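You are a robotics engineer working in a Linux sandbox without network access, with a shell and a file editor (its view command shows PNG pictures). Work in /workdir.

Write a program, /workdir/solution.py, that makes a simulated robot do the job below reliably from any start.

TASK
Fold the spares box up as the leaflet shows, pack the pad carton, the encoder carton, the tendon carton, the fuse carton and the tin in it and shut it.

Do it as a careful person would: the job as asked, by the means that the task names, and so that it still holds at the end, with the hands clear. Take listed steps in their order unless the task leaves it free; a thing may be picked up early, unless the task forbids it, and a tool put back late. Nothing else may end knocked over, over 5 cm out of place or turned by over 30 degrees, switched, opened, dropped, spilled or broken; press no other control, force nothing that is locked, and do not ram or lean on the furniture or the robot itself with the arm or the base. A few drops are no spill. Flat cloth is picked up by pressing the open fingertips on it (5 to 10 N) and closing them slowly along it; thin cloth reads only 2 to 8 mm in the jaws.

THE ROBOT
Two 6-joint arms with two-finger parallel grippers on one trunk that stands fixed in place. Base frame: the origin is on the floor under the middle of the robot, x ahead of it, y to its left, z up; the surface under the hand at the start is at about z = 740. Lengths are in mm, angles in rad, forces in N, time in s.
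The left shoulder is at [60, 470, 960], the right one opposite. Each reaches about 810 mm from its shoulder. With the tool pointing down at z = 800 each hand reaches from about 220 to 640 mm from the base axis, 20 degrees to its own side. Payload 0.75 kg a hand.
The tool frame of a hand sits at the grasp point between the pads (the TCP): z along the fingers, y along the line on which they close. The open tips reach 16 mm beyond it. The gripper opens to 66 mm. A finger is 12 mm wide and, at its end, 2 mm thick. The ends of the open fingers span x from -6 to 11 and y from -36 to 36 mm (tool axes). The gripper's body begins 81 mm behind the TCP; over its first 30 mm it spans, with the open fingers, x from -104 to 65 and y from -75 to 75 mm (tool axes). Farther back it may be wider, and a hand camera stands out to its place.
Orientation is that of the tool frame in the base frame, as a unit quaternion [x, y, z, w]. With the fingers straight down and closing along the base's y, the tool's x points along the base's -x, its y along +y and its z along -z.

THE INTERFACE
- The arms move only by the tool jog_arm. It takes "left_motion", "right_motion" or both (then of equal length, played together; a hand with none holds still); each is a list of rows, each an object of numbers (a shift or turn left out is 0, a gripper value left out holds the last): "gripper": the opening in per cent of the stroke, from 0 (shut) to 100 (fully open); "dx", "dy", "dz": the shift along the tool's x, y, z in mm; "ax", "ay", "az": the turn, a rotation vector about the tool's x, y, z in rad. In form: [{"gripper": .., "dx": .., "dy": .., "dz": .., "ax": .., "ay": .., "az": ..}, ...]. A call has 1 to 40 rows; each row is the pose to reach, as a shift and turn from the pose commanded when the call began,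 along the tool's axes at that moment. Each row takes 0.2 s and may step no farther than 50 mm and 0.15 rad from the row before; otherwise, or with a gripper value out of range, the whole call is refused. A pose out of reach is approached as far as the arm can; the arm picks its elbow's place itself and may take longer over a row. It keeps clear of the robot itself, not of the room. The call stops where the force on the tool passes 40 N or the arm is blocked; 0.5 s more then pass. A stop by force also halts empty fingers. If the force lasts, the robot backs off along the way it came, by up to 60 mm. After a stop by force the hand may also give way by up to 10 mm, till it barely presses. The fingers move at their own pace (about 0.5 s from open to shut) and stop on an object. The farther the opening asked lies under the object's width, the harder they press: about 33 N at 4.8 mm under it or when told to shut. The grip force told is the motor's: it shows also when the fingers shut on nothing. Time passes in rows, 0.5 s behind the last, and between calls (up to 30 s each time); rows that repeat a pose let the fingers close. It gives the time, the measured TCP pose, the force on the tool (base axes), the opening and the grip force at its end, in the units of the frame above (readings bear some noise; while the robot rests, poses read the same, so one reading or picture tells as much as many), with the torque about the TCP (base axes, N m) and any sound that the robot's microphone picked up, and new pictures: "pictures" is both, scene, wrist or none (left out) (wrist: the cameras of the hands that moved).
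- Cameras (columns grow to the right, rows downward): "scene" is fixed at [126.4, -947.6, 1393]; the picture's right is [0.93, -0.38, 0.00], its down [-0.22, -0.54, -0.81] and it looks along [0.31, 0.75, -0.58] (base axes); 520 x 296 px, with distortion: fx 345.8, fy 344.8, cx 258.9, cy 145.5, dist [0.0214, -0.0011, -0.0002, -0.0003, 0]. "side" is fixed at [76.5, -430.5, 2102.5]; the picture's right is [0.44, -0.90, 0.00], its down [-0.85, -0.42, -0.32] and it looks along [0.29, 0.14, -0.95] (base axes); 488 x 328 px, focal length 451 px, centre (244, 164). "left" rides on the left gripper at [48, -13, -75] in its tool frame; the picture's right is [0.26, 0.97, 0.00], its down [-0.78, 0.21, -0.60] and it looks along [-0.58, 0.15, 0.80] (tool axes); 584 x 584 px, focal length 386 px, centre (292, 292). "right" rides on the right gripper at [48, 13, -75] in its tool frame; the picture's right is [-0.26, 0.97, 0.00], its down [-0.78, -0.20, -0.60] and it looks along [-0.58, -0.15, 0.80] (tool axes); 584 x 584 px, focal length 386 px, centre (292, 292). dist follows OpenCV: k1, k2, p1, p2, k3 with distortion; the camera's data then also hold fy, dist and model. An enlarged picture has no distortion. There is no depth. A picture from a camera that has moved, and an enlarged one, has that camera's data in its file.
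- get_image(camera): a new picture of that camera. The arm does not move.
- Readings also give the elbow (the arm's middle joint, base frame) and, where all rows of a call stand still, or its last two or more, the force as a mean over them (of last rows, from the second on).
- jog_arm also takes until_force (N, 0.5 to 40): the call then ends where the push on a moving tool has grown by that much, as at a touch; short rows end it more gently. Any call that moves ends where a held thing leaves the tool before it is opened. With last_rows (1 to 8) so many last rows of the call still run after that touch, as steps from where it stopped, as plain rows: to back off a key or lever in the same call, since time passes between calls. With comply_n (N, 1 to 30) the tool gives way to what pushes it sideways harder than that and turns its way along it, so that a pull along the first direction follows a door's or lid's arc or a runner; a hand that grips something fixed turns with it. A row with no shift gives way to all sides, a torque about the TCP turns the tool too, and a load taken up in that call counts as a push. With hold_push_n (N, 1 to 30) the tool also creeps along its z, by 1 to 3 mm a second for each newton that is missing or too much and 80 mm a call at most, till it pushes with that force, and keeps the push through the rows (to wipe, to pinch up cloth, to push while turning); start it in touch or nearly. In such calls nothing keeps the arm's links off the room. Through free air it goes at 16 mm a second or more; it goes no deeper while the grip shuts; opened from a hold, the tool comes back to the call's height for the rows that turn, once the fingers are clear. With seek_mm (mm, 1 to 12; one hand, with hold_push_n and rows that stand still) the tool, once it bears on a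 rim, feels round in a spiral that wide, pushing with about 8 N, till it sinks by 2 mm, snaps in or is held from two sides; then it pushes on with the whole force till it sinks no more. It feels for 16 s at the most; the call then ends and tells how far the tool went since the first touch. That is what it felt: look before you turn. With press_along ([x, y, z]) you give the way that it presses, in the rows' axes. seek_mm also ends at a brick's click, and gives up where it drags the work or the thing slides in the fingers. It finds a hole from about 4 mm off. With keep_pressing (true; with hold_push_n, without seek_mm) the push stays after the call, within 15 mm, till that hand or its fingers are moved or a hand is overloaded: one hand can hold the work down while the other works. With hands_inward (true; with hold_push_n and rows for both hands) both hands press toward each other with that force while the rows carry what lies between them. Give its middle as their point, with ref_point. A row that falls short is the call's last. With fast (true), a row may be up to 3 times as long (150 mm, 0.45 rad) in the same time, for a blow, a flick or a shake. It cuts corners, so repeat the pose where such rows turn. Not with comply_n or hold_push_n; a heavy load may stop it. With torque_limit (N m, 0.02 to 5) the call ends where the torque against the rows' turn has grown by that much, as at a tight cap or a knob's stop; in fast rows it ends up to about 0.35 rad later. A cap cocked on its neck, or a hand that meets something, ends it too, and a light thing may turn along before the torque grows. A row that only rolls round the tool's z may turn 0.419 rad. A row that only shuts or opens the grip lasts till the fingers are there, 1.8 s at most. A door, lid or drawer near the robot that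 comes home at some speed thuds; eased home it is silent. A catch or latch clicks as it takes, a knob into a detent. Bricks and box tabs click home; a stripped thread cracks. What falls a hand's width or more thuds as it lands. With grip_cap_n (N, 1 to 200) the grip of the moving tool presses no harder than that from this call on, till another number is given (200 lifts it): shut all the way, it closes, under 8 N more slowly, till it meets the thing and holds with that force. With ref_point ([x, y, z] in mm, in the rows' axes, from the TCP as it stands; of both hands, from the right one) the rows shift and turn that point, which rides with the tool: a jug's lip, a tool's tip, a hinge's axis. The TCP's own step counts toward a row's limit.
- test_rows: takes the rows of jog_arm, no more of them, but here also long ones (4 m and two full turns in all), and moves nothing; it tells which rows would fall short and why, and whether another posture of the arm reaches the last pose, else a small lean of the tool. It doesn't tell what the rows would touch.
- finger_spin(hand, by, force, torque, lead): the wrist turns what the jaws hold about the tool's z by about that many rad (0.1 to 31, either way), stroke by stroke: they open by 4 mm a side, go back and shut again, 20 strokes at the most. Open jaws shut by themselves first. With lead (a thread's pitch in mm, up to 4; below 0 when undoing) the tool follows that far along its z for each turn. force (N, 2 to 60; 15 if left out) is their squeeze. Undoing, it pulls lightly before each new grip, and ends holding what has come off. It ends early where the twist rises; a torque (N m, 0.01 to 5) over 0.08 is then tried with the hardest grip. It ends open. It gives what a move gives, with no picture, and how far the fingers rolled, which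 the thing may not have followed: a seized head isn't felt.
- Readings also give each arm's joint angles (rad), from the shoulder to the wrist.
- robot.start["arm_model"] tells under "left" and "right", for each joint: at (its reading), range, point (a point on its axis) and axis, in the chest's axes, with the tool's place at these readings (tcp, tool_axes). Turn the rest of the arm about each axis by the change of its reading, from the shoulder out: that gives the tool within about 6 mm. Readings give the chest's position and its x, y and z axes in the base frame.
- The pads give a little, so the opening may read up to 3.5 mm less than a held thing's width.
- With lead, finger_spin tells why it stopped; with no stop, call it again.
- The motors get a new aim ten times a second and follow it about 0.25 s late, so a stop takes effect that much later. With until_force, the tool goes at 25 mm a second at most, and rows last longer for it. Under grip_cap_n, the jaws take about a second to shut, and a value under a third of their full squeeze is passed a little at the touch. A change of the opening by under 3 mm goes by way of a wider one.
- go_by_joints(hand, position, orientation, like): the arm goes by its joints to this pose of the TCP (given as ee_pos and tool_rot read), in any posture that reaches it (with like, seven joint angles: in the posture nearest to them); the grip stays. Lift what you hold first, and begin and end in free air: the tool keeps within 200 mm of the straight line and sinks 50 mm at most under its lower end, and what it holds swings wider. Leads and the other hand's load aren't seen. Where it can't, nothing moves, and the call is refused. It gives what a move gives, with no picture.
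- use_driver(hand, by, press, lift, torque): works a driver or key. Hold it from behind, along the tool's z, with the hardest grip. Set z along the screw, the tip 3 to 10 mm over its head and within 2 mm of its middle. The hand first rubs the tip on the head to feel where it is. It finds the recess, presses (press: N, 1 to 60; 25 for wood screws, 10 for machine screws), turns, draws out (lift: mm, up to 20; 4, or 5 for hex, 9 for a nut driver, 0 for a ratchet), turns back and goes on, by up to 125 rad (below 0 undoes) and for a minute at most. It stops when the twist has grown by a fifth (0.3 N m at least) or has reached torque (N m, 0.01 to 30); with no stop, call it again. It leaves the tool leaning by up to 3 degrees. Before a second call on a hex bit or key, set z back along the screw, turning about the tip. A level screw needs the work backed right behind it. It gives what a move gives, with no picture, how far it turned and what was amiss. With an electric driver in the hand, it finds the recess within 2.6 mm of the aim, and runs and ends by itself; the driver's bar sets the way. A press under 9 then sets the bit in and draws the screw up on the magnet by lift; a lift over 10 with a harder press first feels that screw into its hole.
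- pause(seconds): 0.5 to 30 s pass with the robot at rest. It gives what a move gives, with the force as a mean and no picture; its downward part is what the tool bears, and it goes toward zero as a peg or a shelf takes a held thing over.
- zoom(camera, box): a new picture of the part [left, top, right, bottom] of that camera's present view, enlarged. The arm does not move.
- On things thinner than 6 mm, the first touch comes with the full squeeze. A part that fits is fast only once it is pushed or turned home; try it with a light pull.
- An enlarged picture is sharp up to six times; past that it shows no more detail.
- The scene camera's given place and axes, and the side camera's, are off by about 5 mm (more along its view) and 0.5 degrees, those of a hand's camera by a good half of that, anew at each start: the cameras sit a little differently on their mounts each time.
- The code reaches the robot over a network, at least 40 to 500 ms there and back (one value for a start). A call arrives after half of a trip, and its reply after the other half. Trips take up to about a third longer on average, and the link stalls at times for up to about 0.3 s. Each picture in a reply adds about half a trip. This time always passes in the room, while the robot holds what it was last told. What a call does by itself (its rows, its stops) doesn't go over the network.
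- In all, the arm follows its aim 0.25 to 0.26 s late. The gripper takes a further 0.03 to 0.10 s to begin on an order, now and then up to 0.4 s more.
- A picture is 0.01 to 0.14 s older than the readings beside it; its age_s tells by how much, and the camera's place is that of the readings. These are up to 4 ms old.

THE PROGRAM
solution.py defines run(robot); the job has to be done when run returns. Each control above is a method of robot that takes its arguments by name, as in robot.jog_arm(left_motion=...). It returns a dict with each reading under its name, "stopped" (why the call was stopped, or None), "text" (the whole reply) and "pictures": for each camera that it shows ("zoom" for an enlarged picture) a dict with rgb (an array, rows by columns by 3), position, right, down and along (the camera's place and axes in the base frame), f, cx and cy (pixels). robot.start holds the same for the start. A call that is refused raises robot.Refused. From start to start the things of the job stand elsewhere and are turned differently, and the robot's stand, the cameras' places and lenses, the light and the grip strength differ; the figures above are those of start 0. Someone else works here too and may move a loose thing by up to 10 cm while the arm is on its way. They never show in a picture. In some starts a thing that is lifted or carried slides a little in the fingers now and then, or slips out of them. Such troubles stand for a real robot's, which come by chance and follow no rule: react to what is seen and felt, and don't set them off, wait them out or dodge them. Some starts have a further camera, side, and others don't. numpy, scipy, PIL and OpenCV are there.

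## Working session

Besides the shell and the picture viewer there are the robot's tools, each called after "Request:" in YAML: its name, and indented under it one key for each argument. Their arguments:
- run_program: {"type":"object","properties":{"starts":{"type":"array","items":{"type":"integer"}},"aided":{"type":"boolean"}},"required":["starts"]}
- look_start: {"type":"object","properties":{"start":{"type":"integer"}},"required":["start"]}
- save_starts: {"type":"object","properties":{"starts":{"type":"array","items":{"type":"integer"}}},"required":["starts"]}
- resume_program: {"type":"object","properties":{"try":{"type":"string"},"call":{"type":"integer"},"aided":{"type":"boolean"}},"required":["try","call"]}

Start 0 reads:
time_s: 0.0
left_ee_pos: [349.0, 43.9, 969.7]
left_tool_rot: [0.003, 1.0, 0.008, -0.005]
left_contact_force: [0.3, 0.5, 0.1]
left_ft_torque: [-0.02, 0.0, 0.0]
left_grip_width: 66.2
left_grasp_force: 0.1
left_joint angles: [0.974, 0.6, 0.0, 0.986, 0.0, 1.574, 0.969]
left_elbow: [183.0, 286.0, 1173.1]
right_ee_pos: [354.7, -285.8, 1077.6]
right_tool_rot: [-0.001, 1.0, -0.004, -0.006]
right_contact_force: [1.3, 0.4, 0.5]
right_ft_torque: [0.01, 0.02, 0.02]
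right_grip_width: 66.3
right_grasp_force: 0.0
right_joint angles: [0.559, -0.028, 0.0, 1.546, 0.0, 1.639, 0.555]
right_elbow: [102.0, -442.2, 1260.0]
chest position: [-0.0, 0.0, 959.9]
chest axes: [[1.0, 0.0, 0.0], [0.0, 1.0, 0.0], [0.0, 0.0, 1.0]]
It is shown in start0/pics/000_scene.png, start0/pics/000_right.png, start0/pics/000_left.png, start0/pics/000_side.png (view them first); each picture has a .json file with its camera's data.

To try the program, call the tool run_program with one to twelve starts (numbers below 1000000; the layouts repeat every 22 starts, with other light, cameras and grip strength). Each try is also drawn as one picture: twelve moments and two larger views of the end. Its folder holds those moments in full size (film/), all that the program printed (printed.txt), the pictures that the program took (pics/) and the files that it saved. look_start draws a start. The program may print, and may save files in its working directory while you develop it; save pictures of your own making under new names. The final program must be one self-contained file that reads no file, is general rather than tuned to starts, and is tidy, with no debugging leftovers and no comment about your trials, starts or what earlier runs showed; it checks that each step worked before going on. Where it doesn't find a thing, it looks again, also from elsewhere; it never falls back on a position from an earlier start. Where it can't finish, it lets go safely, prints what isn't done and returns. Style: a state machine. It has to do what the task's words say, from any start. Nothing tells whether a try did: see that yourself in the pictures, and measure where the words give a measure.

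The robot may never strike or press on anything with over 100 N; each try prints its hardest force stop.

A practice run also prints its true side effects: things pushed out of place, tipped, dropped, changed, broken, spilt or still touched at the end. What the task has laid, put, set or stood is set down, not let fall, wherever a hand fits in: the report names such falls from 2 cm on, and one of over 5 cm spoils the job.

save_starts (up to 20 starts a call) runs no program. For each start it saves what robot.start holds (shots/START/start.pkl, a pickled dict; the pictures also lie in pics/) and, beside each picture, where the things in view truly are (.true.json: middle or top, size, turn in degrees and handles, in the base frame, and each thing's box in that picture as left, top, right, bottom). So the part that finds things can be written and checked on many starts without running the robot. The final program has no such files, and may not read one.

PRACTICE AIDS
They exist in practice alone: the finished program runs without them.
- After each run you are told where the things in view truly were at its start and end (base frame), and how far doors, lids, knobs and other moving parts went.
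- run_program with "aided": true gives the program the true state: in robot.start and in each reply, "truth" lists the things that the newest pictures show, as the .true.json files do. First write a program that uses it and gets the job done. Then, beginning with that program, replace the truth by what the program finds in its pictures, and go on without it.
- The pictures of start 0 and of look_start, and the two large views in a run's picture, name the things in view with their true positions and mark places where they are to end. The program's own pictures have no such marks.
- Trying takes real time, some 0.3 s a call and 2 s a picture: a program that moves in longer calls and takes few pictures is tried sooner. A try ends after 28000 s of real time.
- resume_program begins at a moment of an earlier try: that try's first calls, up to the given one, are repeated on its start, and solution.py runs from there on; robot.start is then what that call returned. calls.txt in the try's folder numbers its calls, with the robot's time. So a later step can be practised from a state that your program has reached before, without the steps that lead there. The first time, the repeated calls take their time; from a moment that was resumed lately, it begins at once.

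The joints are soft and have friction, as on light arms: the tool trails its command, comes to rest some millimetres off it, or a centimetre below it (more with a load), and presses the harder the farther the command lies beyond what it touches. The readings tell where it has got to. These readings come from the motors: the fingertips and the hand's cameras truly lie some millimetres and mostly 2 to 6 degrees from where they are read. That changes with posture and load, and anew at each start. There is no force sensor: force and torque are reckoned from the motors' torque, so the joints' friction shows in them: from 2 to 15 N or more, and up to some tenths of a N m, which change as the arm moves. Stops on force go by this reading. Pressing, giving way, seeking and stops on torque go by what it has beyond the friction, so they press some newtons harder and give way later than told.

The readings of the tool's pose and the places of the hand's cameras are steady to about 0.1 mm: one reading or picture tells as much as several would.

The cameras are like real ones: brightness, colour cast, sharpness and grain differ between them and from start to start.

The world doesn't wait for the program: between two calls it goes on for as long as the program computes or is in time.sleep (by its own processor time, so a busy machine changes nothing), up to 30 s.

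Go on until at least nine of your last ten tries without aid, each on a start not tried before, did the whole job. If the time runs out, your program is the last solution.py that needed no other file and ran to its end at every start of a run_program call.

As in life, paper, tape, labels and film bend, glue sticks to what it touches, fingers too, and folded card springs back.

```bash
cd /workdir; ls -laR . | head -50; nproc; free -g; python3 -c "import numpy, scipy, cv2, PIL; print(numpy.__version__, scipy.__version__, cv2.__version__, PIL.__version__)"; python3 --version
```

```text
.:
total 16
drwxr-xr-x  4 agent agent 4096 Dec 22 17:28 .
drwxr-xr-x 22 root  root  4096 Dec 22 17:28 ..
drwxr-xr-x  2 agent agent 4096 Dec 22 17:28 pics
drwxr-xr-x  3 agent agent 4096 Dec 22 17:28 start0

./pics:
total 8
drwxr-xr-x 2 agent agent 4096 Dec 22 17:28 .
drwxr-xr-x 4 agent agent 4096 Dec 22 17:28 ..

./start0:
total 12
drwxr-xr-x 3 agent agent 4096 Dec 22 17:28 .
drwxr-xr-x 4 agent agent 4096 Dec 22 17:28 ..
drwxr-xr-x 2 agent agent 4096 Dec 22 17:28 pics

./start0/pics:
total 1272
drwxr-xr-x 2 agent agent   4096 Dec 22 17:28 .
drwxr-xr-x 3 agent agent   4096 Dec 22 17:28 ..
-rw-r--r-- 1 agent agent    195 Jan  1  1970 000_left.json
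-rw-r--r-- 1 agent agent 399040 Jan  1  1970 000_left.png
-rw-r--r-- 1 agent agent    198 Jan  1  1970 000_right.json
-rw-r--r-- 1 agent agent 427380 Jan  1  1970 000_right.png
-rw-r--r-- 1 agent agent    275 Jan  1  1970 000_scene.json
-rw-r--r-- 1 agent agent 221066 Jan  1  1970 000_scene.png
-rw-r--r-- 1 agent agent    196 Jan  1  1970 000_side.json
-rw-r--r-- 1 agent agent 225184 Jan  1  1970 000_side.png
2
               total        used        free      shared  buff/cache   available
Mem:               3           0           3           0           0           3
Swap:              0           0           0
2.3.5 1.16.1 4.12.0 12.3.0
Python 3.13.15
```

View /workdir/start0/pics/000_scene.png

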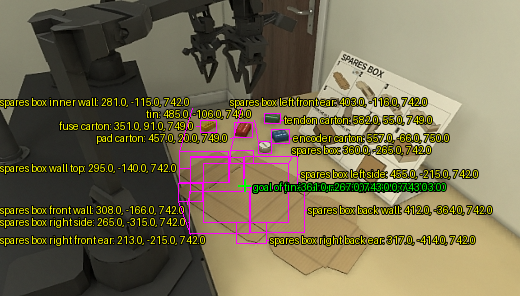

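View /workdir/start0/pics/000_right.png

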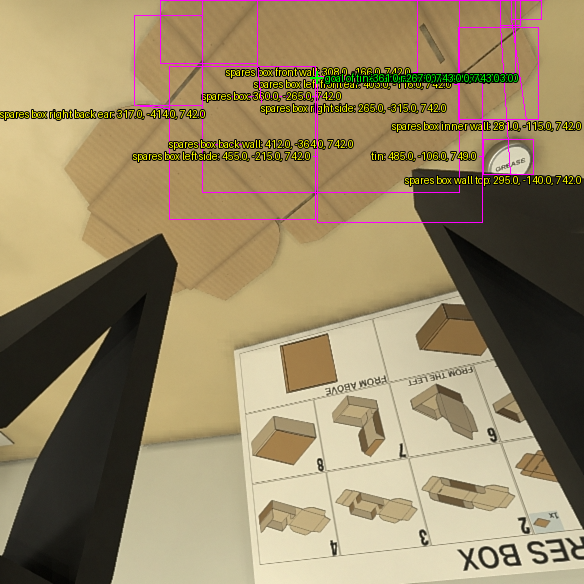

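View /workdir/start0/pics/000_left.png

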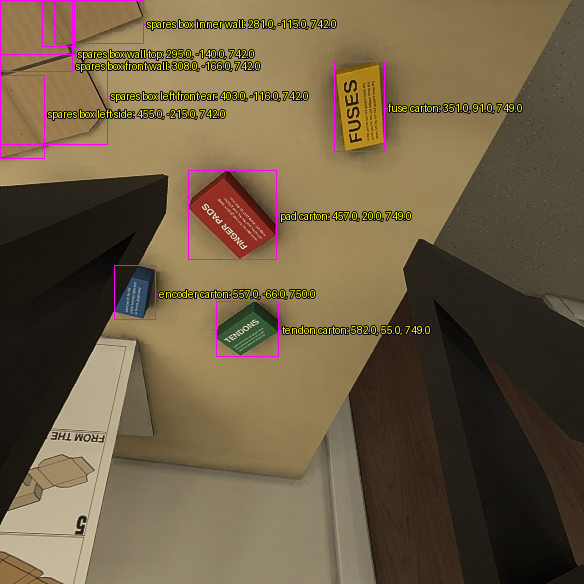

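View /workdir/start0/pics/000_side.png

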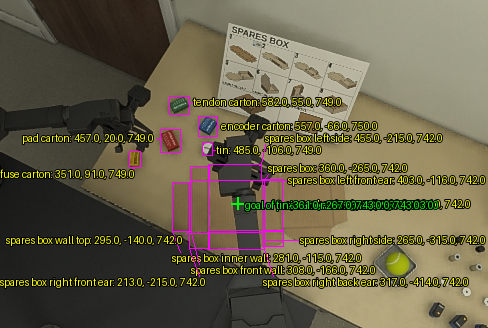

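Request:
save_starts:
  starts: [0,1,2,3,4,5,6,7,8,9,10,11,12,13,14,15,16,17,18,19]

```text
shots/0: start.pkl, pics/000_scene.true.json, pics/000_right.true.json, pics/000_left.true.json, pics/000_side.true.json
shots/1: start.pkl, pics/000_scene.true.json, pics/000_right.true.json, pics/000_left.true.json, pics/000_side.true.json
shots/2: start.pkl, pics/000_scene.true.json, pics/000_right.true.json, pics/000_left.true.json, pics/000_side.true.json
shots/3: start.pkl, pics/000_scene.true.json, pics/000_right.true.json, pics/000_left.true.json, pics/000_side.true.json
shots/4: start.pkl, pics/000_scene.true.json, pics/000_right.true.json, pics/000_left.true.json, pics/000_side.true.json
shots/5: start.pkl, pics/000_scene.true.json, pics/000_right.true.json, pics/000_left.true.json, pics/000_side.true.json
shots/6: start.pkl, pics/000_scene.true.json, pics/000_right.true.json, pics/000_left.true.json, pics/000_side.true.json
shots/7: start.pkl, pics/000_scene.true.json, pics/000_right.true.json, pics/000_left.true.json, pics/000_side.true.json
shots/8: start.pkl, pics/000_scene.true.json, pics/000_right.true.json, pics/000_left.true.json, pics/000_side.true.json
shots/9: start.pkl, pics/000_scene.true.json, pics/000_right.true.json, pics/000_left.true.json, pics/000_side.true.json
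shots/10: start.pkl, pics/000_scene.true.json, pics/000_right.true.json, pics/000_left.true.json, pics/000_side.true.json
shots/11: start.pkl, pics/000_scene.true.json, pics/000_right.true.json, pics/000_left.true.json, pics/000_side.true.json
shots/12: start.pkl, pics/000_scene.true.json, pics/000_right.true.json, pics/000_left.true.json, pics/000_side.true.json
shots/13: start.pkl, pics/000_scene.true.json, pics/000_right.true.json, pics/000_left.true.json, pics/000_side.true.json
shots/14: start.pkl, pics/000_scene.true.json, pics/000_right.true.json, pics/000_left.true.json, pics/000_side.true.json
shots/15: start.pkl, pics/000_scene.true.json, pics/000_right.true.json, pics/000_left.true.json, pics/000_side.true.json
shots/16: start.pkl, pics/000_scene.true.json, pics/000_right.true.json, pics/000_left.true.json, pics/000_side.true.json
shots/17: start.pkl, pics/000_scene.true.json, pics/000_right.true.json, pics/000_left.true.json, pics/000_side.true.json
shots/18: start.pkl, pics/000_scene.true.json, pics/000_right.true.json, pics/000_left.true.json, pics/000_side.true.json
shots/19: start.pkl, pics/000_scene.true.json, pics/000_right.true.json, pics/000_left.true.json, pics/000_side.true.json
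```

```bash
cd /workdir; cat start0/pics/*.json
```

```text
{"position": [301.7, 29.0, 1045.0], "right": [-0.2518, 0.9676, 0.0169], "down": [0.7837, 0.1937, 0.5901], "along": [0.5677, 0.1618, -0.8071], "f": 386.3, "cx": 292.0, "cy": 292.0, "age_s": 0.051}{"position": [307.5, -272.8, 1152.6], "right": [0.2528, 0.9674, -0.0117], "down": [0.7844, -0.1978, 0.588], "along": [0.5665, -0.1577, -0.8088], "f": 386.3, "cx": 292.0, "cy": 292.0, "age_s": 0.055}{"position": [126.4, -947.6, 1393.0], "right": [0.9256, -0.3786, 0.0], "down": [-0.2201, -0.538, -0.8137], "along": [0.308, 0.7531, -0.5813], "f": 345.8, "cx": 258.9, "cy": 145.5, "fy": 344.8, "dist": [0.0214, -0.0011, -0.0002, -0.0003, 0], "model": "radial", "age_s": 0.073}{"position": [76.5, -430.5, 2102.5], "right": [0.4402, -0.8979, 0.0], "down": [-0.8509, -0.4171, -0.3193], "along": [0.2867, 0.1406, -0.9476], "f": 450.6, "cx": 244.0, "cy": 164.0, "age_s": 0.099}
```

Request:
save_starts:
  starts: [20,21,22,23,44,45]

```text
shots/20: start.pkl, pics/000_scene.true.json, pics/000_right.true.json, pics/000_left.true.json, pics/000_side.true.json
shots/21: start.pkl, pics/000_scene.true.json, pics/000_right.true.json, pics/000_left.true.json, pics/000_side.true.json
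shots/22: start.pkl, pics/000_scene.true.json, pics/000_right.true.json, pics/000_left.true.json, pics/000_side.true.json
shots/23: start.pkl, pics/000_scene.true.json, pics/000_right.true.json, pics/000_left.true.json, pics/000_side.true.json
shots/44: start.pkl, pics/000_scene.true.json, pics/000_right.true.json, pics/000_left.true.json, pics/000_side.true.json
shots/45: start.pkl, pics/000_scene.true.json, pics/000_right.true.json, pics/000_left.true.json, pics/000_side.true.json
```

```bash
cd /workdir; ls shots/0 shots/0/pics; python3 -c "
import json,pickle
for c in ['scene','right']:
    d=json.load(open(f'shots/0/pics/000_{c}.true.json'))
    print(c)
    print(json.dumps(d)[:6000])
s=pickle.load(open('shots/0/start.pkl','rb'))
for k,v in s.items():
    if k=='pictures':
        for c,p in v.items(): print(c,{a:(b.shape if a=='rgb' else b) for a,b in p.items()})
    else: print(k,v)
"
```

```text
shots/0:
pics
start.pkl

shots/0/pics:
000_left.json
000_left.png
000_left.true.json
000_right.json
000_right.png
000_right.true.json
000_scene.json
000_scene.png
000_scene.true.json
000_side.json
000_side.png
000_side.true.json
scene
{"time_s": 0.0, "things": [{"name": "spares box", "centre": [360.0, -265.0, 742.0], "size": [163.0, 173.0, 3.0], "yaw": -152.0, "tilt": 0, "foot_top_z": [740.0, 743.0], "box": [203, 163, 288, 222]}, {"name": "pad carton", "centre": [457.0, 20.0, 749.0], "size": [62.0, 40.0, 19.0], "yaw": -128.0, "tilt": 0, "foot_top_z": [740.0, 759.0], "box": [234, 122, 252, 137]}, {"name": "spares box inside", "top": [361.0, -267.0, 743.0], "size": [136.0, 136.0], "yaw": -152.0}, {"name": "encoder carton", "centre": [557.0, -66.0, 750.0], "size": [48.0, 42.0, 20.0], "yaw": 175.0, "tilt": 0, "foot_top_z": [740.0, 760.0], "box": [271, 129, 289, 143]}, {"name":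 "tendon carton", "centre": [582.0, 55.0, 749.0], "size": [55.0, 36.0, 18.0], "yaw": 145.0, "tilt": 0, "foot_top_z": [740.0, 758.0], "box": [264, 113, 280, 123]}, {"name": "fuse carton", "centre": [351.0, 91.0, 749.0], "size": [50.0, 28.0, 18.0], "yaw": -154.0, "tilt": 0, "foot_top_z": [740.0, 758.0], "box": [200, 120, 216, 132]}, {"name": "tin", "centre": [485.0, -106.0, 749.0], "size": [43.0, 43.0, 18.0], "yaw": 98.0, "tilt": 0, "foot_top_z": [740.0, 758.0], "box": [258, 141, 271, 153]}, {"name": "spares box left front ear", "centre": [403.0, -116.0, 742.0], "handles": [[383.0, -100.0, 742.0]], "moves": "turns", "axis": [0.89, 0.46, 0.0], "pivot": [417.0, -141.0, 742.0], "now": -0.0, "shut_open": [90.0, 0.0], "box": [230, 150, 253, 163]}, {"name": "spares box inner wall", "centre": [281.0, -115.0, 742.0], "handles": [[273.0, -100.0, 742.0]], "moves": "turns", "axis": [0.89, 0.46, 0.0], "pivot": [293.0, -137.0, 742.0], "now": 0.0, "shut_open": [90.0, 0.0], "box": [179, 151, 228, 182]}, {"name": "spares box wall top", "centre": [295.0, -140.0, 742.0], "moves": "turns", "axis": [0.89, 0.46, 0.0], "pivot": [296.0, -143.0, 742.0], "now": -0.0, "shut_open": [90.0, 0.0], "box": [190, 156, 229, 182]}, {"name": "spares box front wall", "centre": [308.0, -166.0, 742.0], "moves": "turns", "axis": [0.89, 0.46, 0.0], "pivot": [320.0, -188.0, 742.0], "now": -0.0, "shut_open": [90.0, 0.0], "box": [190, 157, 243, 191]}, {"name": "spares box right side", "centre": [265.0, -315.0, 742.0], "moves": "turns", "axis": [-0.46, 0.89, 0.0], "pivot": [288.0, -303.0, 742.0], "now": -0.0, "shut_open": [90.0, 0.0], "box": [189, 191, 249, 233]}, {"name": "spares box back wall", "centre": [412.0, -364.0, 742.0], "moves": "turns", "axis": [-0.89, -0.46, 0.0], "pivot": [400.0, -342.0, 742.0], "now": -0.1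, "shut_open": [90.0, 0.0], "box": [250, 188, 304, 232]}, {"name": "spares box left side", "centre": [455.0, -215.0, 742.0], "moves": "turns", "axis": [0.46, -0.89, 0.0], "pivot": [432.0, -227.0, 742.0], "now": -0.0, "shut_open": [90.0, 0.0], "box": [244, 156, 297, 187]}, {"name": "spares box right back ear", "centre": [317.0, -414.0, 742.0], "handles": [[331.0, -431.0, 742.0]], "moves": "turns", "axis": [-0.89, -0.46, 0.0], "pivot": [303.0, -389.0, 742.0], "now": -0.0, "shut_open": [90.0, 0.0], "box": [236, 222, 266, 243]}, {"name": "spares box right front ear", "centre": [213.0, -215.0, 742.0], "handles": [[206.0, -193.0, 742.0]], "moves": "turns", "axis": [0.89, 0.46, 0.0], "pivot": [226.0, -241.0, 742.0], "now": -0.0, "shut_open": [90.0, 0.0], "box": [178, 183, 202, 201]}]}
right
{"time_s": 0.0, "things": [{"name": "spares box", "centre": [360.0, -265.0, 742.0], "size": [163.0, 173.0, 3.0], "yaw": -152.0, "tilt": 0, "foot_top_z": [740.0, 743.0], "box": [202, 0, 459, 192]}, {"name": "pad carton", "centre": [457.0, 20.0, 749.0], "size": [62.0, 40.0, 19.0], "yaw": -128.0, "tilt": 0, "foot_top_z": [740.0, 759.0]}, {"name": "spares box inside", "top": [361.0, -267.0, 743.0], "size": [136.0, 136.0], "yaw": -152.0}, {"name": "encoder carton", "centre": [557.0, -66.0, 750.0], "size": [48.0, 42.0, 20.0], "yaw": 175.0, "tilt": 0, "foot_top_z": [740.0, 760.0]}, {"name": "tendon carton", "centre": [582.0, 55.0, 749.0], "size": [55.0, 36.0, 18.0], "yaw": 145.0, "tilt": 0, "foot_top_z": [740.0, 758.0]}, {"name": "fuse carton", "centre": [351.0, 91.0, 749.0], "size": [50.0, 28.0, 18.0], "yaw": -154.0, "tilt": 0, "foot_top_z": [740.0, 758.0]}, {"name": "tin", "centre": [485.0, -106.0, 749.0], "size": [43.0, 43.0, 18.0], "yaw": 98.0, "tilt": 0, "foot_top_z": [740.0, 758.0], "box": [483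, 139, 533, 174]}, {"name": "spares box left front ear", "centre": [403.0, -116.0, 742.0], "handles": [[383.0, -100.0, 742.0]], "moves": "turns", "axis": [0.89, 0.46, 0.0], "pivot": [417.0, -141.0, 742.0], "now": -0.0, "shut_open": [90.0, 0.0], "box": [458, 27, 538, 119]}, {"name": "spares box inner wall", "centre": [281.0, -115.0, 742.0], "handles": [[273.0, -100.0, 742.0]], "moves": "turns", "axis": [0.89, 0.46, 0.0], "pivot": [293.0, -137.0, 742.0], "now": 0.0, "shut_open": [90.0, 0.0], "box": [511, 0, 541, 19]}, {"name": "spares box wall top", "centre": [295.0, -140.0, 742.0], "moves": "turns", "axis": [0.89, 0.46, 0.0], "pivot": [296.0, -143.0, 742.0], "now": -0.0, "shut_open": [90.0, 0.0], "box": [500, 0, 520, 25]}, {"name": "spares box front wall", "centre": [308.0, -166.0, 742.0], "moves": "turns", "axis": [0.89, 0.46, 0.0], "pivot": [320.0, -188.0, 742.0], "now": -0.0, "shut_open": [90.0, 0.0], "box": [417, 0, 515, 73]}, {"name": "spares box right side", "centre": [265.0, -315.0, 742.0], "moves": "turns", "axis": [-0.46, 0.89, 0.0], "pivot": [288.0, -303.0, 742.0], "now": -0.0, "shut_open": [90.0, 0.0], "box": [160, 0, 257, 63]}, {"name": "spares box back wall", "centre": [412.0, -364.0, 742.0], "moves": "turns", "axis": [-0.89, -0.46, 0.0], "pivot": [400.0, -342.0, 742.0], "now": -0.1, "shut_open": [90.0, 0.0], "box": [169, 66, 315, 219]}, {"name": "spares box left side", "centre": [455.0, -215.0, 742.0], "moves": "turns", "axis": [0.46, -0.89, 0.0], "pivot": [432.0, -227.0, 742.0], "now": -0.0, "shut_open": [90.0, 0.0], "box": [317, 76, 482, 222]}, {"name": "spares box right back ear", "centre": [317.0, -414.0, 742.0], "handles": [[331.0, -431.0, 742.0]], "moves": "turns", "axis": [-0.89, -0.46, 0.0], "pivot": [303.0, -389.0, 742.0], "now": -0.0, "shut_open":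 [90.0, 0.0], "box": [134, 15, 202, 105]}, {"name": "spares box right front ear", "centre": [213.0, -215.0, 742.0], "handles": [[206.0, -193.0, 742.0]], "moves": "turns", "axis": [0.89, 0.46, 0.0], "pivot": [226.0, -241.0, 742.0], "now": -0.0, "shut_open": [90.0, 0.0]}]}
stopped None
text time_s: 0.0
left_ee_pos: [349.0, 43.9, 969.7]
left_tool_rot: [0.003, 1.0, 0.008, -0.005]
left_contact_force: [0.3, 0.5, 0.1]
left_ft_torque: [-0.02, 0.0, 0.0]
left_grip_width: 66.2
left_grasp_force: 0.1
left_joint angles: [0.974, 0.6, 0.0, 0.986, 0.0, 1.574, 0.969]
left_elbow: [183.0, 286.0, 1173.1]
right_ee_pos: [354.7, -285.8, 1077.6]
right_tool_rot: [-0.001, 1.0, -0.004, -0.006]
right_contact_force: [1.3, 0.4, 0.5]
right_ft_torque: [0.01, 0.02, 0.02]
right_grip_width: 66.3
right_grasp_force: 0.0
right_joint angles: [0.559, -0.028, 0.0, 1.546, 0.0, 1.639, 0.555]
right_elbow: [102.0, -442.2, 1260.0]
chest position: [-0.0, 0.0, 959.9]
chest axes: [[1.0, 0.0, 0.0], [0.0, 1.0, 0.0], [0.0, 0.0, 1.0]]
time_s 0.0
left_ee_pos [349.0, 43.9, 969.7]
left_tool_rot [0.003, 1.0, 0.008, -0.005]
left_contact_force [0.3, 0.5, 0.1]
left_ft_torque [-0.02, 0.0, 0.0]
left_grip_width 66.2
left_grasp_force 0.1
left_joint angles [0.974, 0.6, 0.0, 0.986, 0.0, 1.574, 0.969]
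left_elbow [183.0, 286.0, 1173.1]
right_ee_pos [354.7, -285.8, 1077.6]
right_tool_rot [-0.001, 1.0, -0.004, -0.006]
right_contact_force [1.3, 0.4, 0.5]
right_ft_torque [0.01, 0.02, 0.02]
right_grip_width 66.3
right_grasp_force 0.0
right_joint angles [0.559, -0.028, 0.0, 1.546, 0.0, 1.639, 0.555]
right_elbow [102.0, -442.2, 1260.0]
chest position [-0.0, 0.0, 959.9]
chest axes [[1.0, 0.0, 0.0], [0.0, 1.0, 0.0], [0.0, 0.0, 1.0]]
scene {'position': array([ 126.4, -947.6, 1393. ]), 'right': array([ 0.9256, -0.3786,  0.    ]), 'down': array([-0.2201, -0.538 , -0.8137]), 'along': array([ 0.308 ,  0.7531, -0.5813]), 'f': 345.8, 'cx': 258.9, 'cy': 145.5, 'fy': 344.8, 'dist': array([ 0.0214, -0.0011, -0.0002, -0.0003,  0.    ]), 'model': 'radial', 'age_s': 0.073, 'rgb': (296, 520, 3)}
right {'position': array([ 307.5, -272.8, 1152.6]), 'right': array([ 0.2528,  0.9674, -0.0117]), 'down': array([ 0.7844, -0.1978,  0.588 ]), 'along': array([ 0.5665, -0.1577, -0.8088]), 'f': 386.3, 'cx': 292.0, 'cy': 292.0, 'age_s': 0.055, 'rgb': (584, 584, 3)}
left {'position': array([ 301.7,   29. , 1045. ]), 'right': array([-0.2518,  0.9676,  0.0169]), 'down': array([0.7837, 0.1937, 0.5901]), 'along': array([ 0.5677,  0.1618, -0.8071]), 'f': 386.3, 'cx': 292.0, 'cy': 292.0, 'age_s': 0.051, 'rgb': (584, 584, 3)}
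side {'position': array([  76.5, -430.5, 2102.5]), 'right': array([ 0.4402, -0.8979,  0.    ]), 'down': array([-0.8509, -0.4171, -0.3193]), 'along': array([ 0.2867,  0.1406, -0.9476]), 'f': 450.6, 'cx': 244.0, 'cy': 164.0, 'age_s': 0.099, 'rgb': (328, 488, 3)}
arm_model {'left': {'at': [0.97459, 0.60004, 0.0, 0.98663, 0.0007, 1.57394, 0.96883], 'range': [[-3.05433, 3.05433], [-1.81514, 1.22173], [0.0, 0.0], [0.03491, 3.10669], [-3.05433, 3.05433], [-1.8326, 2.19911], [-3.05433, 3.05433]], 'point': [[60.0, 470.0, -48.1], [60.0, 470.0, 0.0], [60.0, 470.0, 0.0], [182.7, 289.2, 214.0], [295.0, 123.7, 210.8], [351.1, 41.0, 209.2], [350.0, 42.5, 104.5]], 'axis': [[0.0, 0.0, -1.0], [0.8275, 0.5615, 0.0], [0.0, 0.0, 0.0], [0.8275, 0.5615, 0.0], [-0.5614, 0.8274, 0.0158], [0.8275, 0.5615, -0.0007], [0.0112, -0.0153, 0.9998]], 'slides': [False, False, False, False, False, False, False], 'tcp': [349.0, 44.0, 9.5], 'tool_axes': [[-0.9999, 0.0049, 0.0104], [0.0051, 0.9999, 0.0152], [-0.0104, 0.0153, -0.9998]]}, 'right': {'at': [0.55851, -0.02845, 0.0, 1.54671, 0.0, 1.63799, 0.55536], 'range': [[-3.05433, 3.05433], [-1.81514, 1.22173], [0.0, 0.0], [0.03491, 3.10669], [-3.05433, 3.05433], [-1.8326, 2.19911], [-3.05433, 3.05433]], 'point': [[60.0, -470.0, -48.0], [60.0, -470.0, 0.0], [60.0, -470.0, 0.0], [103.2, -443.0, 301.6], [272.6, -337.1, 312.1], [357.3, -284.2, 317.3], [356.0, -285.0, 212.6]], 'axis': [[0.0, 0.0, 1.0], [-0.5299, 0.848, 0.0], [0.0, 0.0, 0.0], [-0.5299, 0.848, 0.0], [0.8469, 0.5292, 0.0525], [-0.5299, 0.848, 0.0001], [-0.0125, -0.0078, -0.9999]], 'slides': [False, False, False, False, False, False, False], 'tcp': [354.9, -285.8, 117.6], 'tool_axes': [[-0.9999, -0.0023, 0.0117], [-0.0024, 1.0, -0.0077], [-0.0117, -0.0078, -0.9999]]}}
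```

```bash
cd /workdir; mkdir -p tools out; cat > tools/summ.py <<'E'
import json,pickle,glob,numpy as np
for s in list(range(24))+[44,45]:
    th={}
    for f in glob.glob(f'shots/{s}/pics/*.true.json'):
        for t in json.load(open(f))['things']: th[t['name']]=t
    st=pickle.load(open(f'shots/{s}/start.pkl','rb'))
    b=th['spares box']
    print(s,list(st['pictures']),'box',b['centre'],b['yaw'],b['size'],th['spares box inside']['size'],'L',st['left_ee_pos'],'R',st['right_ee_pos'],st['chest position'], st['arm_model']['left']['point'][1],st['arm_model']['right']['point'][1])
    print('    ',[(n[:3],th[n]['centre'],th[n]['yaw'],th[n]['size']) for n in ['pad carton','encoder carton','tendon carton','fuse carton','tin'] if n in th])
    print('    ',[n for n in th if n not in ['pad carton','encoder carton','tendon carton','fuse carton','tin']] if s<3 else '', st['pictures']['scene']['position'], st['pictures']['side']['position'])
E
python3 tools/summ.py
python3 -c "
from PIL import Image
ims=[Image.open(f'shots/{s}/pics/000_scene.png') for s in range(12)]
W=Image.new('RGB',(520*3,296*4))
for i,m in enumerate(ims): W.paste(m,(520*(i%3),296*(i//3)))
W.save('out/scenes.png')
ims=[Image.open(f'shots/{s}/pics/000_side.png') for s in range(12)]
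W=Image.new('RGB',(488*3,328*4))
for i,m in enumerate(ims): W.paste(m,(488*(i%3),328*(i//3)))
W.save('out/sides.png')
"
```

```text
0 ['scene', 'right', 'left', 'side'] box [360.0, -265.0, 742.0] -152.0 [163.0, 173.0, 3.0] [136.0, 136.0] L [349.0, 43.9, 969.7] R [354.7, -285.8, 1077.6] [-0.0, 0.0, 959.9] [60.0, 470.0, 0.0] [60.0, -470.0, 0.0]
     [('pad', [457.0, 20.0, 749.0], -128.0, [62.0, 40.0, 19.0]), ('enc', [557.0, -66.0, 750.0], 175.0, [48.0, 42.0, 20.0]), ('ten', [582.0, 55.0, 749.0], 145.0, [55.0, 36.0, 18.0]), ('fus', [351.0, 91.0, 749.0], -154.0, [50.0, 28.0, 18.0]), ('tin', [485.0, -106.0, 749.0], 98.0, [43.0, 43.0, 18.0])]
     ['spares box', 'spares box inside', 'spares box left front ear', 'spares box inner wall', 'spares box wall top', 'spares box front wall', 'spares box right side', 'spares box back wall', 'spares box left side', 'spares box right back ear', 'spares box right front ear'] [ 126.4 -947.6 1393. ] [  76.5 -430.5 2102.5]
1 ['scene', 'right', 'left', 'side'] box [414.0, -131.0, 741.0] 167.0 [163.0, 173.0, 3.0] [136.0, 136.0] L [455.8, 273.7, 979.2] R [284.4, -48.7, 1071.2] [0.0, 0.1, 959.9] [60.0, 470.0, 0.0] [60.0, -470.0, 0.0]
     [('pad', [397.0, 126.0, 749.0], -133.0, [62.0, 40.0, 19.0]), ('enc', [493.0, 282.0, 750.0], -4.0, [48.0, 42.0, 20.0]), ('ten', [570.0, 101.0, 749.0], 128.0, [55.0, 36.0, 18.0]), ('fus', [304.0, 121.0, 749.0], -138.0, [50.0, 28.0, 18.0]), ('tin', [586.0, 221.0, 749.0], 96.0, [43.0, 43.0, 18.0])]
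     ['spares box', 'spares box inside', 'spares box right side', 'spares box right front ear', 'spares box inner wall', 'spares box wall top', 'spares box front wall', 'spares box right back ear', 'spares box back wall', 'spares box left front ear', 'spares box left side'] [ 311.3 -783.3 1444.8] [ 236.9   10.2 1770.6]
2 ['scene', 'right', 'left', 'side'] box [433.0, -151.0, 741.0] 176.0 [163.0, 173.0, 3.0] [136.0, 136.0] L [400.9, 305.3, 1053.7] R [334.6, -111.3, 1032.6] [0.3, -0.1, 960.2] [60.0, 470.0, 0.0] [60.0, -470.0, 0.0]
     [('pad', [326.0, 60.0, 749.0], 157.0, [62.0, 40.0, 19.0]), ('enc', [505.0, 153.0, 750.0], 67.0, [48.0, 42.0, 20.0]), ('ten', [325.0, 253.0, 749.0], 34.0, [55.0, 36.0, 18.0]), ('fus', [578.0, 156.0, 749.0], -41.0, [50.0, 28.0, 18.0]), ('tin', [371.0, 163.0, 749.0], -116.0, [43.0, 43.0, 18.0])]
     ['spares box', 'spares box inside', 'spares box right side', 'spares box right front ear', 'spares box front wall', 'spares box right back ear', 'spares box wall top', 'spares box inner wall', 'spares box back wall', 'spares box left side', 'spares box left front ear'] [ 682.7 -698.6 1567.1] [ 237.5  198.5 1804.2]
3 ['scene', 'right', 'left', 'side'] box [423.0, -46.0, 742.0] 175.0 [163.0, 173.0, 3.0] [136.0, 136.0] L [410.0, 271.3, 1021.2] R [280.6, -68.2, 1064.4] [-0.1, -0.0, 960.0] [60.0, 470.0, 0.0] [60.0, -470.0, 0.0]
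     [('pad', [346.0, 125.0, 752.0], -156.0, [62.0, 40.0, 19.0]), ('enc', [336.0, 265.0, 750.0], -65.0, [48.0, 42.0, 20.0]), ('ten', [499.0, 131.0, 752.0], 133.0, [55.0, 36.0, 18.0]), ('fus', [623.0, 122.0, 749.0], 138.0, [50.0, 28.0, 18.0]), ('tin', [435.0, 266.0, 749.0], -168.0, [43.0, 43.0, 18.0])]
      [-180.1 -911.4 1542.4] [ 245.9  -28.6 1778.1]
4 ['scene', 'right', 'left', 'side'] box [492.0, -37.0, 741.0] -173.0 [163.0, 173.0, 3.0] [136.0, 136.0] L [444.9, 336.4, 1008.6] R [288.2, -9.6, 1071.2] [0.0, -0.1, 960.0] [60.0, 470.0, 0.0] [60.0, -470.0, 0.0]
     [('pad', [297.0, 30.0, 749.0], -177.0, [62.0, 40.0, 19.0]), ('enc', [364.0, 302.0, 750.0], -13.0, [48.0, 42.0, 20.0]), ('ten', [441.0, 218.0, 749.0], -11.0, [55.0, 36.0, 18.0]), ('fus', [581.0, 275.0, 749.0], 168.0, [50.0, 28.0, 18.0]), ('tin', [582.0, 161.0, 749.0], 108.0, [43.0, 43.0, 18.0])]
      [ 177.2 -561.1 1589.1] [ 190.2   81.8 1774.1]
5 ['scene', 'right', 'left', 'side'] box [371.0, -184.0, 741.0] 178.0 [163.0, 173.0, 3.0] [136.0, 136.0] L [312.4, 164.8, 1040.6] R [321.6, -143.9, 999.1] [0.1, -0.1, 960.0] [60.0, 470.0, 0.0] [60.0, -470.0, 0.0]
     [('pad', [295.0, 175.0, 749.0], 79.0, [62.0, 40.0, 19.0]), ('enc', [600.0, 189.0, 750.0], -59.0, [48.0, 42.0, 20.0]), ('ten', [464.0, 200.0, 749.0], 20.0, [55.0, 36.0, 18.0]), ('fus', [532.0, 72.0, 749.0], 26.0, [50.0, 28.0, 18.0]), ('tin', [321.0, -14.0, 752.0], 163.0, [43.0, 43.0, 18.0])]
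      [-123.6  611.2 1773.3] [ 225.2    7.  1788.8]
6 ['scene', 'right', 'left', 'side'] box [298.0, -95.0, 741.0] 179.0 [163.0, 173.0, 3.0] [136.0, 136.0] L [371.2, 189.9, 990.2] R [272.5, -94.4, 1074.9] [-0.0, 0.1, 959.9] [60.0, 470.0, 0.0] [60.0, -470.0, 0.0]
     [('pad', [347.0, 42.0, 752.0], 13.0, [62.0, 40.0, 19.0]), ('enc', [342.0, 181.0, 750.0], 88.0, [48.0, 42.0, 20.0]), ('ten', [472.0, 109.0, 749.0], -129.0, [55.0, 36.0, 18.0]), ('fus', [510.0, 32.0, 749.0], 48.0, [50.0, 28.0, 18.0]), ('tin', [556.0, 110.0, 749.0], -86.0, [43.0, 43.0, 18.0])]
      [ 266.1 -693.4 1523.5] [ 526.3   53.3 1714.8]
7 ['scene', 'right', 'left', 'side'] box [396.0, -54.0, 741.0] 146.0 [163.0, 173.0, 3.0] [136.0, 136.0] L [369.8, 275.8, 987.1] R [350.0, -35.3, 974.5] [0.0, -0.1, 960.0] [60.0, 470.0, 0.0] [60.0, -470.0, 0.0]
     [('pad', [369.0, 223.0, 749.0], 24.0, [62.0, 40.0, 19.0]), ('enc', [613.0, 313.0, 750.0], 175.0, [48.0, 42.0, 20.0]), ('ten', [595.0, 81.0, 749.0], -71.0, [55.0, 36.0, 18.0]), ('fus', [371.0, 324.0, 749.0], 136.0, [50.0, 28.0, 18.0]), ('tin', [273.0, 168.0, 749.0], 133.0, [43.0, 43.0, 18.0])]
      [ 100.5 1057.8 1514.8] [  39.1  126.2 1753.1]
8 ['scene', 'right', 'left', 'side'] box [391.0, -302.0, 742.0] 175.0 [163.0, 173.0, 3.0] [136.0, 136.0] L [345.0, 71.3, 984.0] R [442.3, -302.1, 1029.0] [0.1, 0.2, 959.9] [60.0, 470.0, 0.0] [60.0, -470.0, 0.0]
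     [('pad', [405.0, 126.0, 749.0], 98.0, [62.0, 40.0, 19.0]), ('enc', [332.0, -40.0, 750.0], -93.0, [48.0, 42.0, 20.0]), ('ten', [459.0, -50.0, 749.0], -121.0, [55.0, 36.0, 18.0]), ('fus', [598.0, 90.0, 749.0], -162.0, [50.0, 28.0, 18.0]), ('tin', [597.0, -19.0, 749.0], 109.0, [43.0, 43.0, 18.0])]
      [ -67.3 -858.6 1359. ] [ 207.5 -183.3 1784.5]
9 ['scene', 'right', 'left', 'side'] box [463.0, -95.0, 741.0] -148.0 [163.0, 173.0, 3.0] [136.0, 136.0] L [345.8, 235.2, 1068.7] R [342.6, -81.1, 978.6] [-0.0, -0.1, 960.1] [60.0, 470.0, 0.0] [60.0, -470.0, 0.0]
     [('pad', [331.0, 226.0, 749.0], 51.0, [62.0, 40.0, 19.0]), ('enc', [486.0, 315.0, 750.0], -170.0, [48.0, 42.0, 20.0]), ('ten', [711.0, 259.0, 749.0], 135.0, [55.0, 36.0, 18.0]), ('fus', [324.0, 130.0, 749.0], 73.0, [50.0, 28.0, 18.0]), ('tin', [412.0, 277.0, 749.0], -93.0, [43.0, 43.0, 18.0])]
      [  235.7 -1040.1  1695.6] [ 244.8 -186.5 1815.5]
10 ['scene', 'right', 'left', 'side'] box [396.0, -192.0, 742.0] 177.0 [163.0, 173.0, 3.0] [136.0, 136.0] L [324.5, 139.1, 1061.3] R [321.8, -145.1, 1034.7] [-0.1, -0.1, 960.0] [60.0, 470.0, 0.0] [60.0, -470.0, 0.0]
     [('pad', [521.0, 144.0, 749.0], 28.0, [62.0, 40.0, 19.0]), ('enc', [545.0, 33.0, 750.0], 103.0, [48.0, 42.0, 20.0]), ('ten', [413.0, 146.0, 749.0], 61.0, [55.0, 36.0, 18.0]), ('fus', [420.0, 72.0, 749.0], -86.0, [50.0, 28.0, 18.0]), ('tin', [311.0, 68.0, 749.0], 23.0, [43.0, 43.0, 18.0])]
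      [ 187.7 -740.8 1567.6] [  18.9 -407.1 2076.2]
11 ['scene', 'right', 'left', 'side'] box [474.0, -125.0, 742.0] -176.0 [163.0, 173.0, 3.0] [136.0, 136.0] L [374.4, 184.4, 1011.3] R [325.2, -136.5, 1049.3] [0.1, -0.2, 960.0] [60.0, 470.0, 0.0] [60.0, -470.0, 0.0]
     [('pad', [642.0, 170.0, 749.0], 169.0, [62.0, 40.0, 19.0]), ('enc', [318.0, 96.0, 750.0], -162.0, [48.0, 42.0, 20.0]), ('ten', [449.0, 133.0, 749.0], -173.0, [55.0, 36.0, 18.0]), ('fus', [557.0, 153.0, 749.0], -40.0, [50.0, 28.0, 18.0]), ('tin', [341.0, -12.0, 752.0], 161.0, [43.0, 43.0, 18.0])]
      [ 109.  -827.4 1388.2] [ -87.8 -134.7 2050.9]
12 ['scene', 'right', 'left', 'side'] box [316.0, -248.0, 741.0] -167.0 [163.0, 173.0, 3.0] [136.0, 136.0] L [347.8, 688.8, 993.2] R [348.7, -228.5, 982.6] [-0.1, -0.1, 960.0] [60.0, 470.0, 0.0] [60.0, -470.0, 0.0]
     [('pad', [461.0, -43.0, 749.0], 80.0, [62.0, 40.0, 19.0]), ('enc', [548.0, -48.0, 750.0], -55.0, [48.0, 42.0, 20.0]), ('ten', [556.0, 137.0, 749.0], 51.0, [55.0, 36.0, 18.0]), ('fus', [345.0, 54.0, 749.0], 64.0, [50.0, 28.0, 18.0]), ('tin', [639.0, 80.0, 749.0], 49.0, [43.0, 43.0, 18.0])]
      [ -98.4  625.9 1759.3] [ 393.3  242.8 2022.5]
13 ['scene', 'right', 'left', 'side'] box [285.0, -163.0, 741.0] 147.0 [163.0, 173.0, 3.0] [136.0, 136.0] L [331.4, 120.9, 1040.6] R [383.9, -161.2, 965.0] [0.1, 0.0, 960.0] [60.0, 470.0, 0.0] [60.0, -470.0, 0.0]
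     [('pad', [392.0, 73.0, 749.0], 100.0, [62.0, 40.0, 19.0]), ('enc', [519.0, 187.0, 750.0], 30.0, [48.0, 42.0, 20.0]), ('ten', [626.0, 91.0, 749.0], -134.0, [55.0, 36.0, 18.0]), ('fus', [287.0, 175.0, 749.0], 130.0, [50.0, 28.0, 18.0]), ('tin', [489.0, -14.0, 749.0], 124.0, [43.0, 43.0, 18.0])]
      [ 263.8 -831.8 1511.4] [ 134.9 -109.  1810.8]
14 ['scene', 'right', 'left', 'side'] box [352.0, -164.0, 741.0] -176.0 [163.0, 173.0, 3.0] [136.0, 136.0] L [360.8, 209.8, 1058.9] R [322.1, -143.8, 1011.8] [-0.1, 0.1, 960.1] [60.0, 470.0, 0.0] [60.0, -470.0, 0.0]
     [('pad', [352.0, 107.0, 749.0], 105.0, [62.0, 40.0, 19.0]), ('enc', [333.0, 206.0, 750.0], 29.0, [48.0, 42.0, 20.0]), ('ten', [562.0, 183.0, 749.0], -138.0, [55.0, 36.0, 18.0]), ('fus', [433.0, 133.0, 749.0], 119.0, [50.0, 28.0, 18.0]), ('tin', [636.0, 120.0, 749.0], 178.0, [43.0, 43.0, 18.0])]
      [  -6.9 -742.7 1397.4] [ 591.8   91.3 1722.9]
15 ['scene', 'right', 'left', 'side'] box [412.0, -226.0, 741.0] -151.0 [163.0, 173.0, 3.0] [136.0, 136.0] L [344.5, 73.4, 1016.0] R [378.8, -290.1, 1020.4] [-0.1, 0.1, 960.1] [60.0, 470.0, 0.0] [60.0, -470.0, 0.0]
     [('pad', [287.0, 0.0, 749.0], 167.0, [62.0, 40.0, 19.0]), ('enc', [380.0, 30.0, 750.0], -39.0, [48.0, 42.0, 20.0]), ('ten', [416.0, 139.0, 749.0], 126.0, [55.0, 36.0, 18.0]), ('fus', [547.0, 55.0, 749.0], 31.0, [50.0, 28.0, 18.0]), ('tin', [607.0, -98.0, 749.0], -127.0, [43.0, 43.0, 18.0])]
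      [ 206.2 -956.8 1364.1] [   4.9   87.  2071.6]
16 ['scene', 'right', 'left', 'side'] box [404.0, -60.0, 741.0] 152.0 [163.0, 173.0, 3.0] [136.0, 136.0] L [354.3, 268.6, 1067.8] R [340.5, -89.0, 1023.9] [0.1, -0.0, 959.8] [60.0, 470.0, 0.0] [60.0, -470.0, 0.0]
     [('pad', [316.0, 250.0, 749.0], 56.0, [62.0, 40.0, 19.0]), ('enc', [524.0, 183.0, 750.0], -6.0, [48.0, 42.0, 20.0]), ('ten', [423.0, 242.0, 749.0], 64.0, [55.0, 36.0, 18.0]), ('fus', [689.0, 152.0, 749.0], 33.0, [50.0, 28.0, 18.0]), ('tin', [523.0, 282.0, 749.0], -175.0, [43.0, 43.0, 18.0])]
      [ 104.8 -699.5 1404.8] [ 761.4 -329.5 2068.2]
17 ['scene', 'right', 'left', 'side'] box [453.0, -50.0, 741.0] 165.0 [163.0, 173.0, 3.0] [136.0, 136.0] L [410.6, 340.0, 993.8] R [287.5, -22.5, 1046.7] [0.1, -0.0, 960.1] [60.0, 470.0, 0.0] [60.0, -470.0, 0.0]
     [('pad', [388.0, 205.0, 749.0], -142.0, [62.0, 40.0, 19.0]), ('enc', [493.0, 217.0, 750.0], 27.0, [48.0, 42.0, 20.0]), ('ten', [521.0, 286.0, 749.0], -173.0, [55.0, 36.0, 18.0]), ('fus', [578.0, 198.0, 749.0], 121.0, [50.0, 28.0, 18.0]), ('tin', [651.0, 190.0, 749.0], 60.0, [43.0, 43.0, 18.0])]
      [ 144.2 -687.3 1375.7] [ 269.3 -165.8 1742.3]
18 ['scene', 'right', 'left', 'side'] box [440.0, -136.0, 741.0] 157.0 [163.0, 173.0, 3.0] [136.0, 136.0] L [321.5, 719.3, 981.9] R [396.8, -125.8, 965.4] [-0.2, 0.1, 960.0] [60.0, 470.0, 0.0] [60.0, -470.0, 0.0]
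     [('pad', [453.0, 40.0, 752.0], -98.0, [62.0, 40.0, 19.0]), ('enc', [539.0, 115.0, 750.0], -148.0, [48.0, 42.0, 20.0]), ('ten', [578.0, 31.0, 751.0], -95.0, [55.0, 36.0, 18.0]), ('fus', [299.0, 157.0, 749.0], -32.0, [50.0, 28.0, 18.0]), ('tin', [660.0, 116.0, 749.0], -15.0, [43.0, 43.0, 18.0])]
      [-511.4  847.  1685.8] [ 384.9  261.7 1978.5]
19 ['scene', 'right', 'left', 'side'] box [444.0, -112.0, 741.0] -169.0 [163.0, 173.0, 3.0] [136.0, 136.0] L [313.2, 164.5, 1065.9] R [275.9, -85.8, 1066.2] [0.0, 0.1, 959.9] [60.0, 470.0, 0.0] [60.0, -470.0, 0.0]
     [('pad', [274.0, 191.0, 749.0], -86.0, [62.0, 40.0, 19.0]), ('enc', [431.0, 142.0, 750.0], -111.0, [48.0, 42.0, 20.0]), ('ten', [523.0, 132.0, 749.0], -149.0, [55.0, 36.0, 18.0]), ('fus', [433.0, 221.0, 749.0], 100.0, [50.0, 28.0, 18.0]), ('tin', [617.0, 96.0, 749.0], 91.0, [43.0, 43.0, 18.0])]
      [ 219.2 -649.8 1565. ] [ 262.6  121.8 1740.1]
20 ['scene', 'right', 'left', 'side'] box [465.0, -214.0, 741.0] -170.0 [163.0, 173.0, 3.0] [136.0, 136.0] L [281.2, 62.4, 1068.6] R [360.2, -209.8, 1011.1] [0.1, 0.0, 959.9] [60.0, 470.0, 0.0] [60.0, -470.0, 0.0]
     [('pad', [328.0, 23.0, 749.0], -135.0, [62.0, 40.0, 19.0]), ('enc', [360.0, 120.0, 750.0], -105.0, [48.0, 42.0, 20.0]), ('ten', [510.0, 48.0, 749.0], 91.0, [55.0, 36.0, 18.0]), ('fus', [593.0, 119.0, 749.0], -142.0, [50.0, 28.0, 18.0]), ('tin', [566.0, -1.0, 749.0], 178.0, [43.0, 43.0, 18.0])]
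      [ -31.  -796.5 1370. ] [ 214.9 -208.1 1764.3]
21 ['scene', 'right', 'left', 'side'] box [421.0, -54.0, 741.0] 150.0 [163.0, 173.0, 3.0] [136.0, 136.0] L [435.9, 269.2, 983.4] R [341.8, -87.1, 1022.5] [0.1, -0.1, 959.9] [60.0, 470.0, 0.0] [60.0, -470.0, 0.0]
     [('pad', [509.0, 250.0, 749.0], -7.0, [62.0, 40.0, 19.0]), ('enc', [423.0, 240.0, 750.0], -114.0, [48.0, 42.0, 20.0]), ('ten', [493.0, 115.0, 752.0], -100.0, [55.0, 36.0, 18.0]), ('fus', [317.0, 209.0, 749.0], -127.0, [50.0, 28.0, 18.0]), ('tin', [648.0, 145.0, 749.0], -83.0, [43.0, 43.0, 18.0])]
      [ 240.3 -735.  1428. ] [ 205.1  -70.5 1756.9]
22 ['scene', 'right', 'left', 'side'] box [360.0, -265.0, 742.0] -152.0 [163.0, 173.0, 3.0] [136.0, 136.0] L [347.2, 59.4, 1000.2] R [355.5, -298.6, 1021.4] [-0.0, 0.1, 959.9] [60.0, 470.0, 0.0] [60.0, -470.0, 0.0]
     [('pad', [457.0, 20.0, 749.0], -128.0, [62.0, 40.0, 19.0]), ('enc', [557.0, -66.0, 750.0], 175.0, [48.0, 42.0, 20.0]), ('ten', [582.0, 55.0, 749.0], 145.0, [55.0, 36.0, 18.0]), ('fus', [351.0, 91.0, 749.0], -154.0, [50.0, 28.0, 18.0]), ('tin', [485.0, -106.0, 749.0], 98.0, [43.0, 43.0, 18.0])]
      [ 292.2 -999.5 1377. ] [ 216.5  -65.8 1772.2]
23 ['scene', 'right', 'left', 'side'] box [414.0, -131.0, 741.0] 167.0 [163.0, 173.0, 3.0] [136.0, 136.0] L [357.2, 215.7, 1063.3] R [348.8, -48.7, 1002.2] [0.0, 0.0, 959.9] [60.0, 470.0, 0.0] [60.0, -470.0, 0.0]
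     [('pad', [397.0, 126.0, 749.0], -133.0, [62.0, 40.0, 19.0]), ('enc', [493.0, 282.0, 750.0], -4.0, [48.0, 42.0, 20.0]), ('ten', [570.0, 101.0, 749.0], 128.0, [55.0, 36.0, 18.0]), ('fus', [304.0, 121.0, 749.0], -138.0, [50.0, 28.0, 18.0]), ('tin', [586.0, 221.0, 749.0], 96.0, [43.0, 43.0, 18.0])]
      [ 117.4 -797.3 1337.7] [ 247.8  -11.4 1775.2]
44 ['scene', 'right', 'left', 'side'] box [360.0, -265.0, 742.0] -152.0 [163.0, 173.0, 3.0] [136.0, 136.0] L [349.6, 41.7, 976.2] R [351.6, -225.0, 1062.5] [-0.0, 0.0, 959.9] [60.0, 470.0, 0.0] [60.0, -470.0, 0.0]
     [('pad', [457.0, 20.0, 749.0], -128.0, [62.0, 40.0, 19.0]), ('enc', [557.0, -66.0, 750.0], 175.0, [48.0, 42.0, 20.0]), ('ten', [582.0, 55.0, 749.0], 145.0, [55.0, 36.0, 18.0]), ('fus', [351.0, 91.0, 749.0], -154.0, [50.0, 28.0, 18.0]), ('tin', [485.0, -105.0, 749.0], 98.0, [43.0, 43.0, 18.0])]
      [  236.8 -1141.1  1759.3] [ -10.3 -295.2 2089.5]
45 ['scene', 'right', 'left', 'side'] box [414.0, -131.0, 741.0] 167.0 [163.0, 173.0, 3.0] [136.0, 136.0] L [365.8, 200.9, 1027.2] R [279.6, -68.8, 1064.9] [-0.2, -0.1, 960.0] [60.0, 470.0, 0.0] [60.0, -470.0, 0.0]
     [('pad', [397.0, 126.0, 749.0], -133.0, [62.0, 40.0, 19.0]), ('enc', [493.0, 282.0, 750.0], -4.0, [48.0, 42.0, 20.0]), ('ten', [570.0, 101.0, 749.0], 128.0, [55.0, 36.0, 18.0]), ('fus', [304.0, 121.0, 749.0], -138.0, [50.0, 28.0, 18.0]), ('tin', [586.0, 221.0, 749.0], 96.0, [43.0, 43.0, 18.0])]
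      [ 111.9 -694.6 1472.5] [ 238.5  -20.  1773.9]
```

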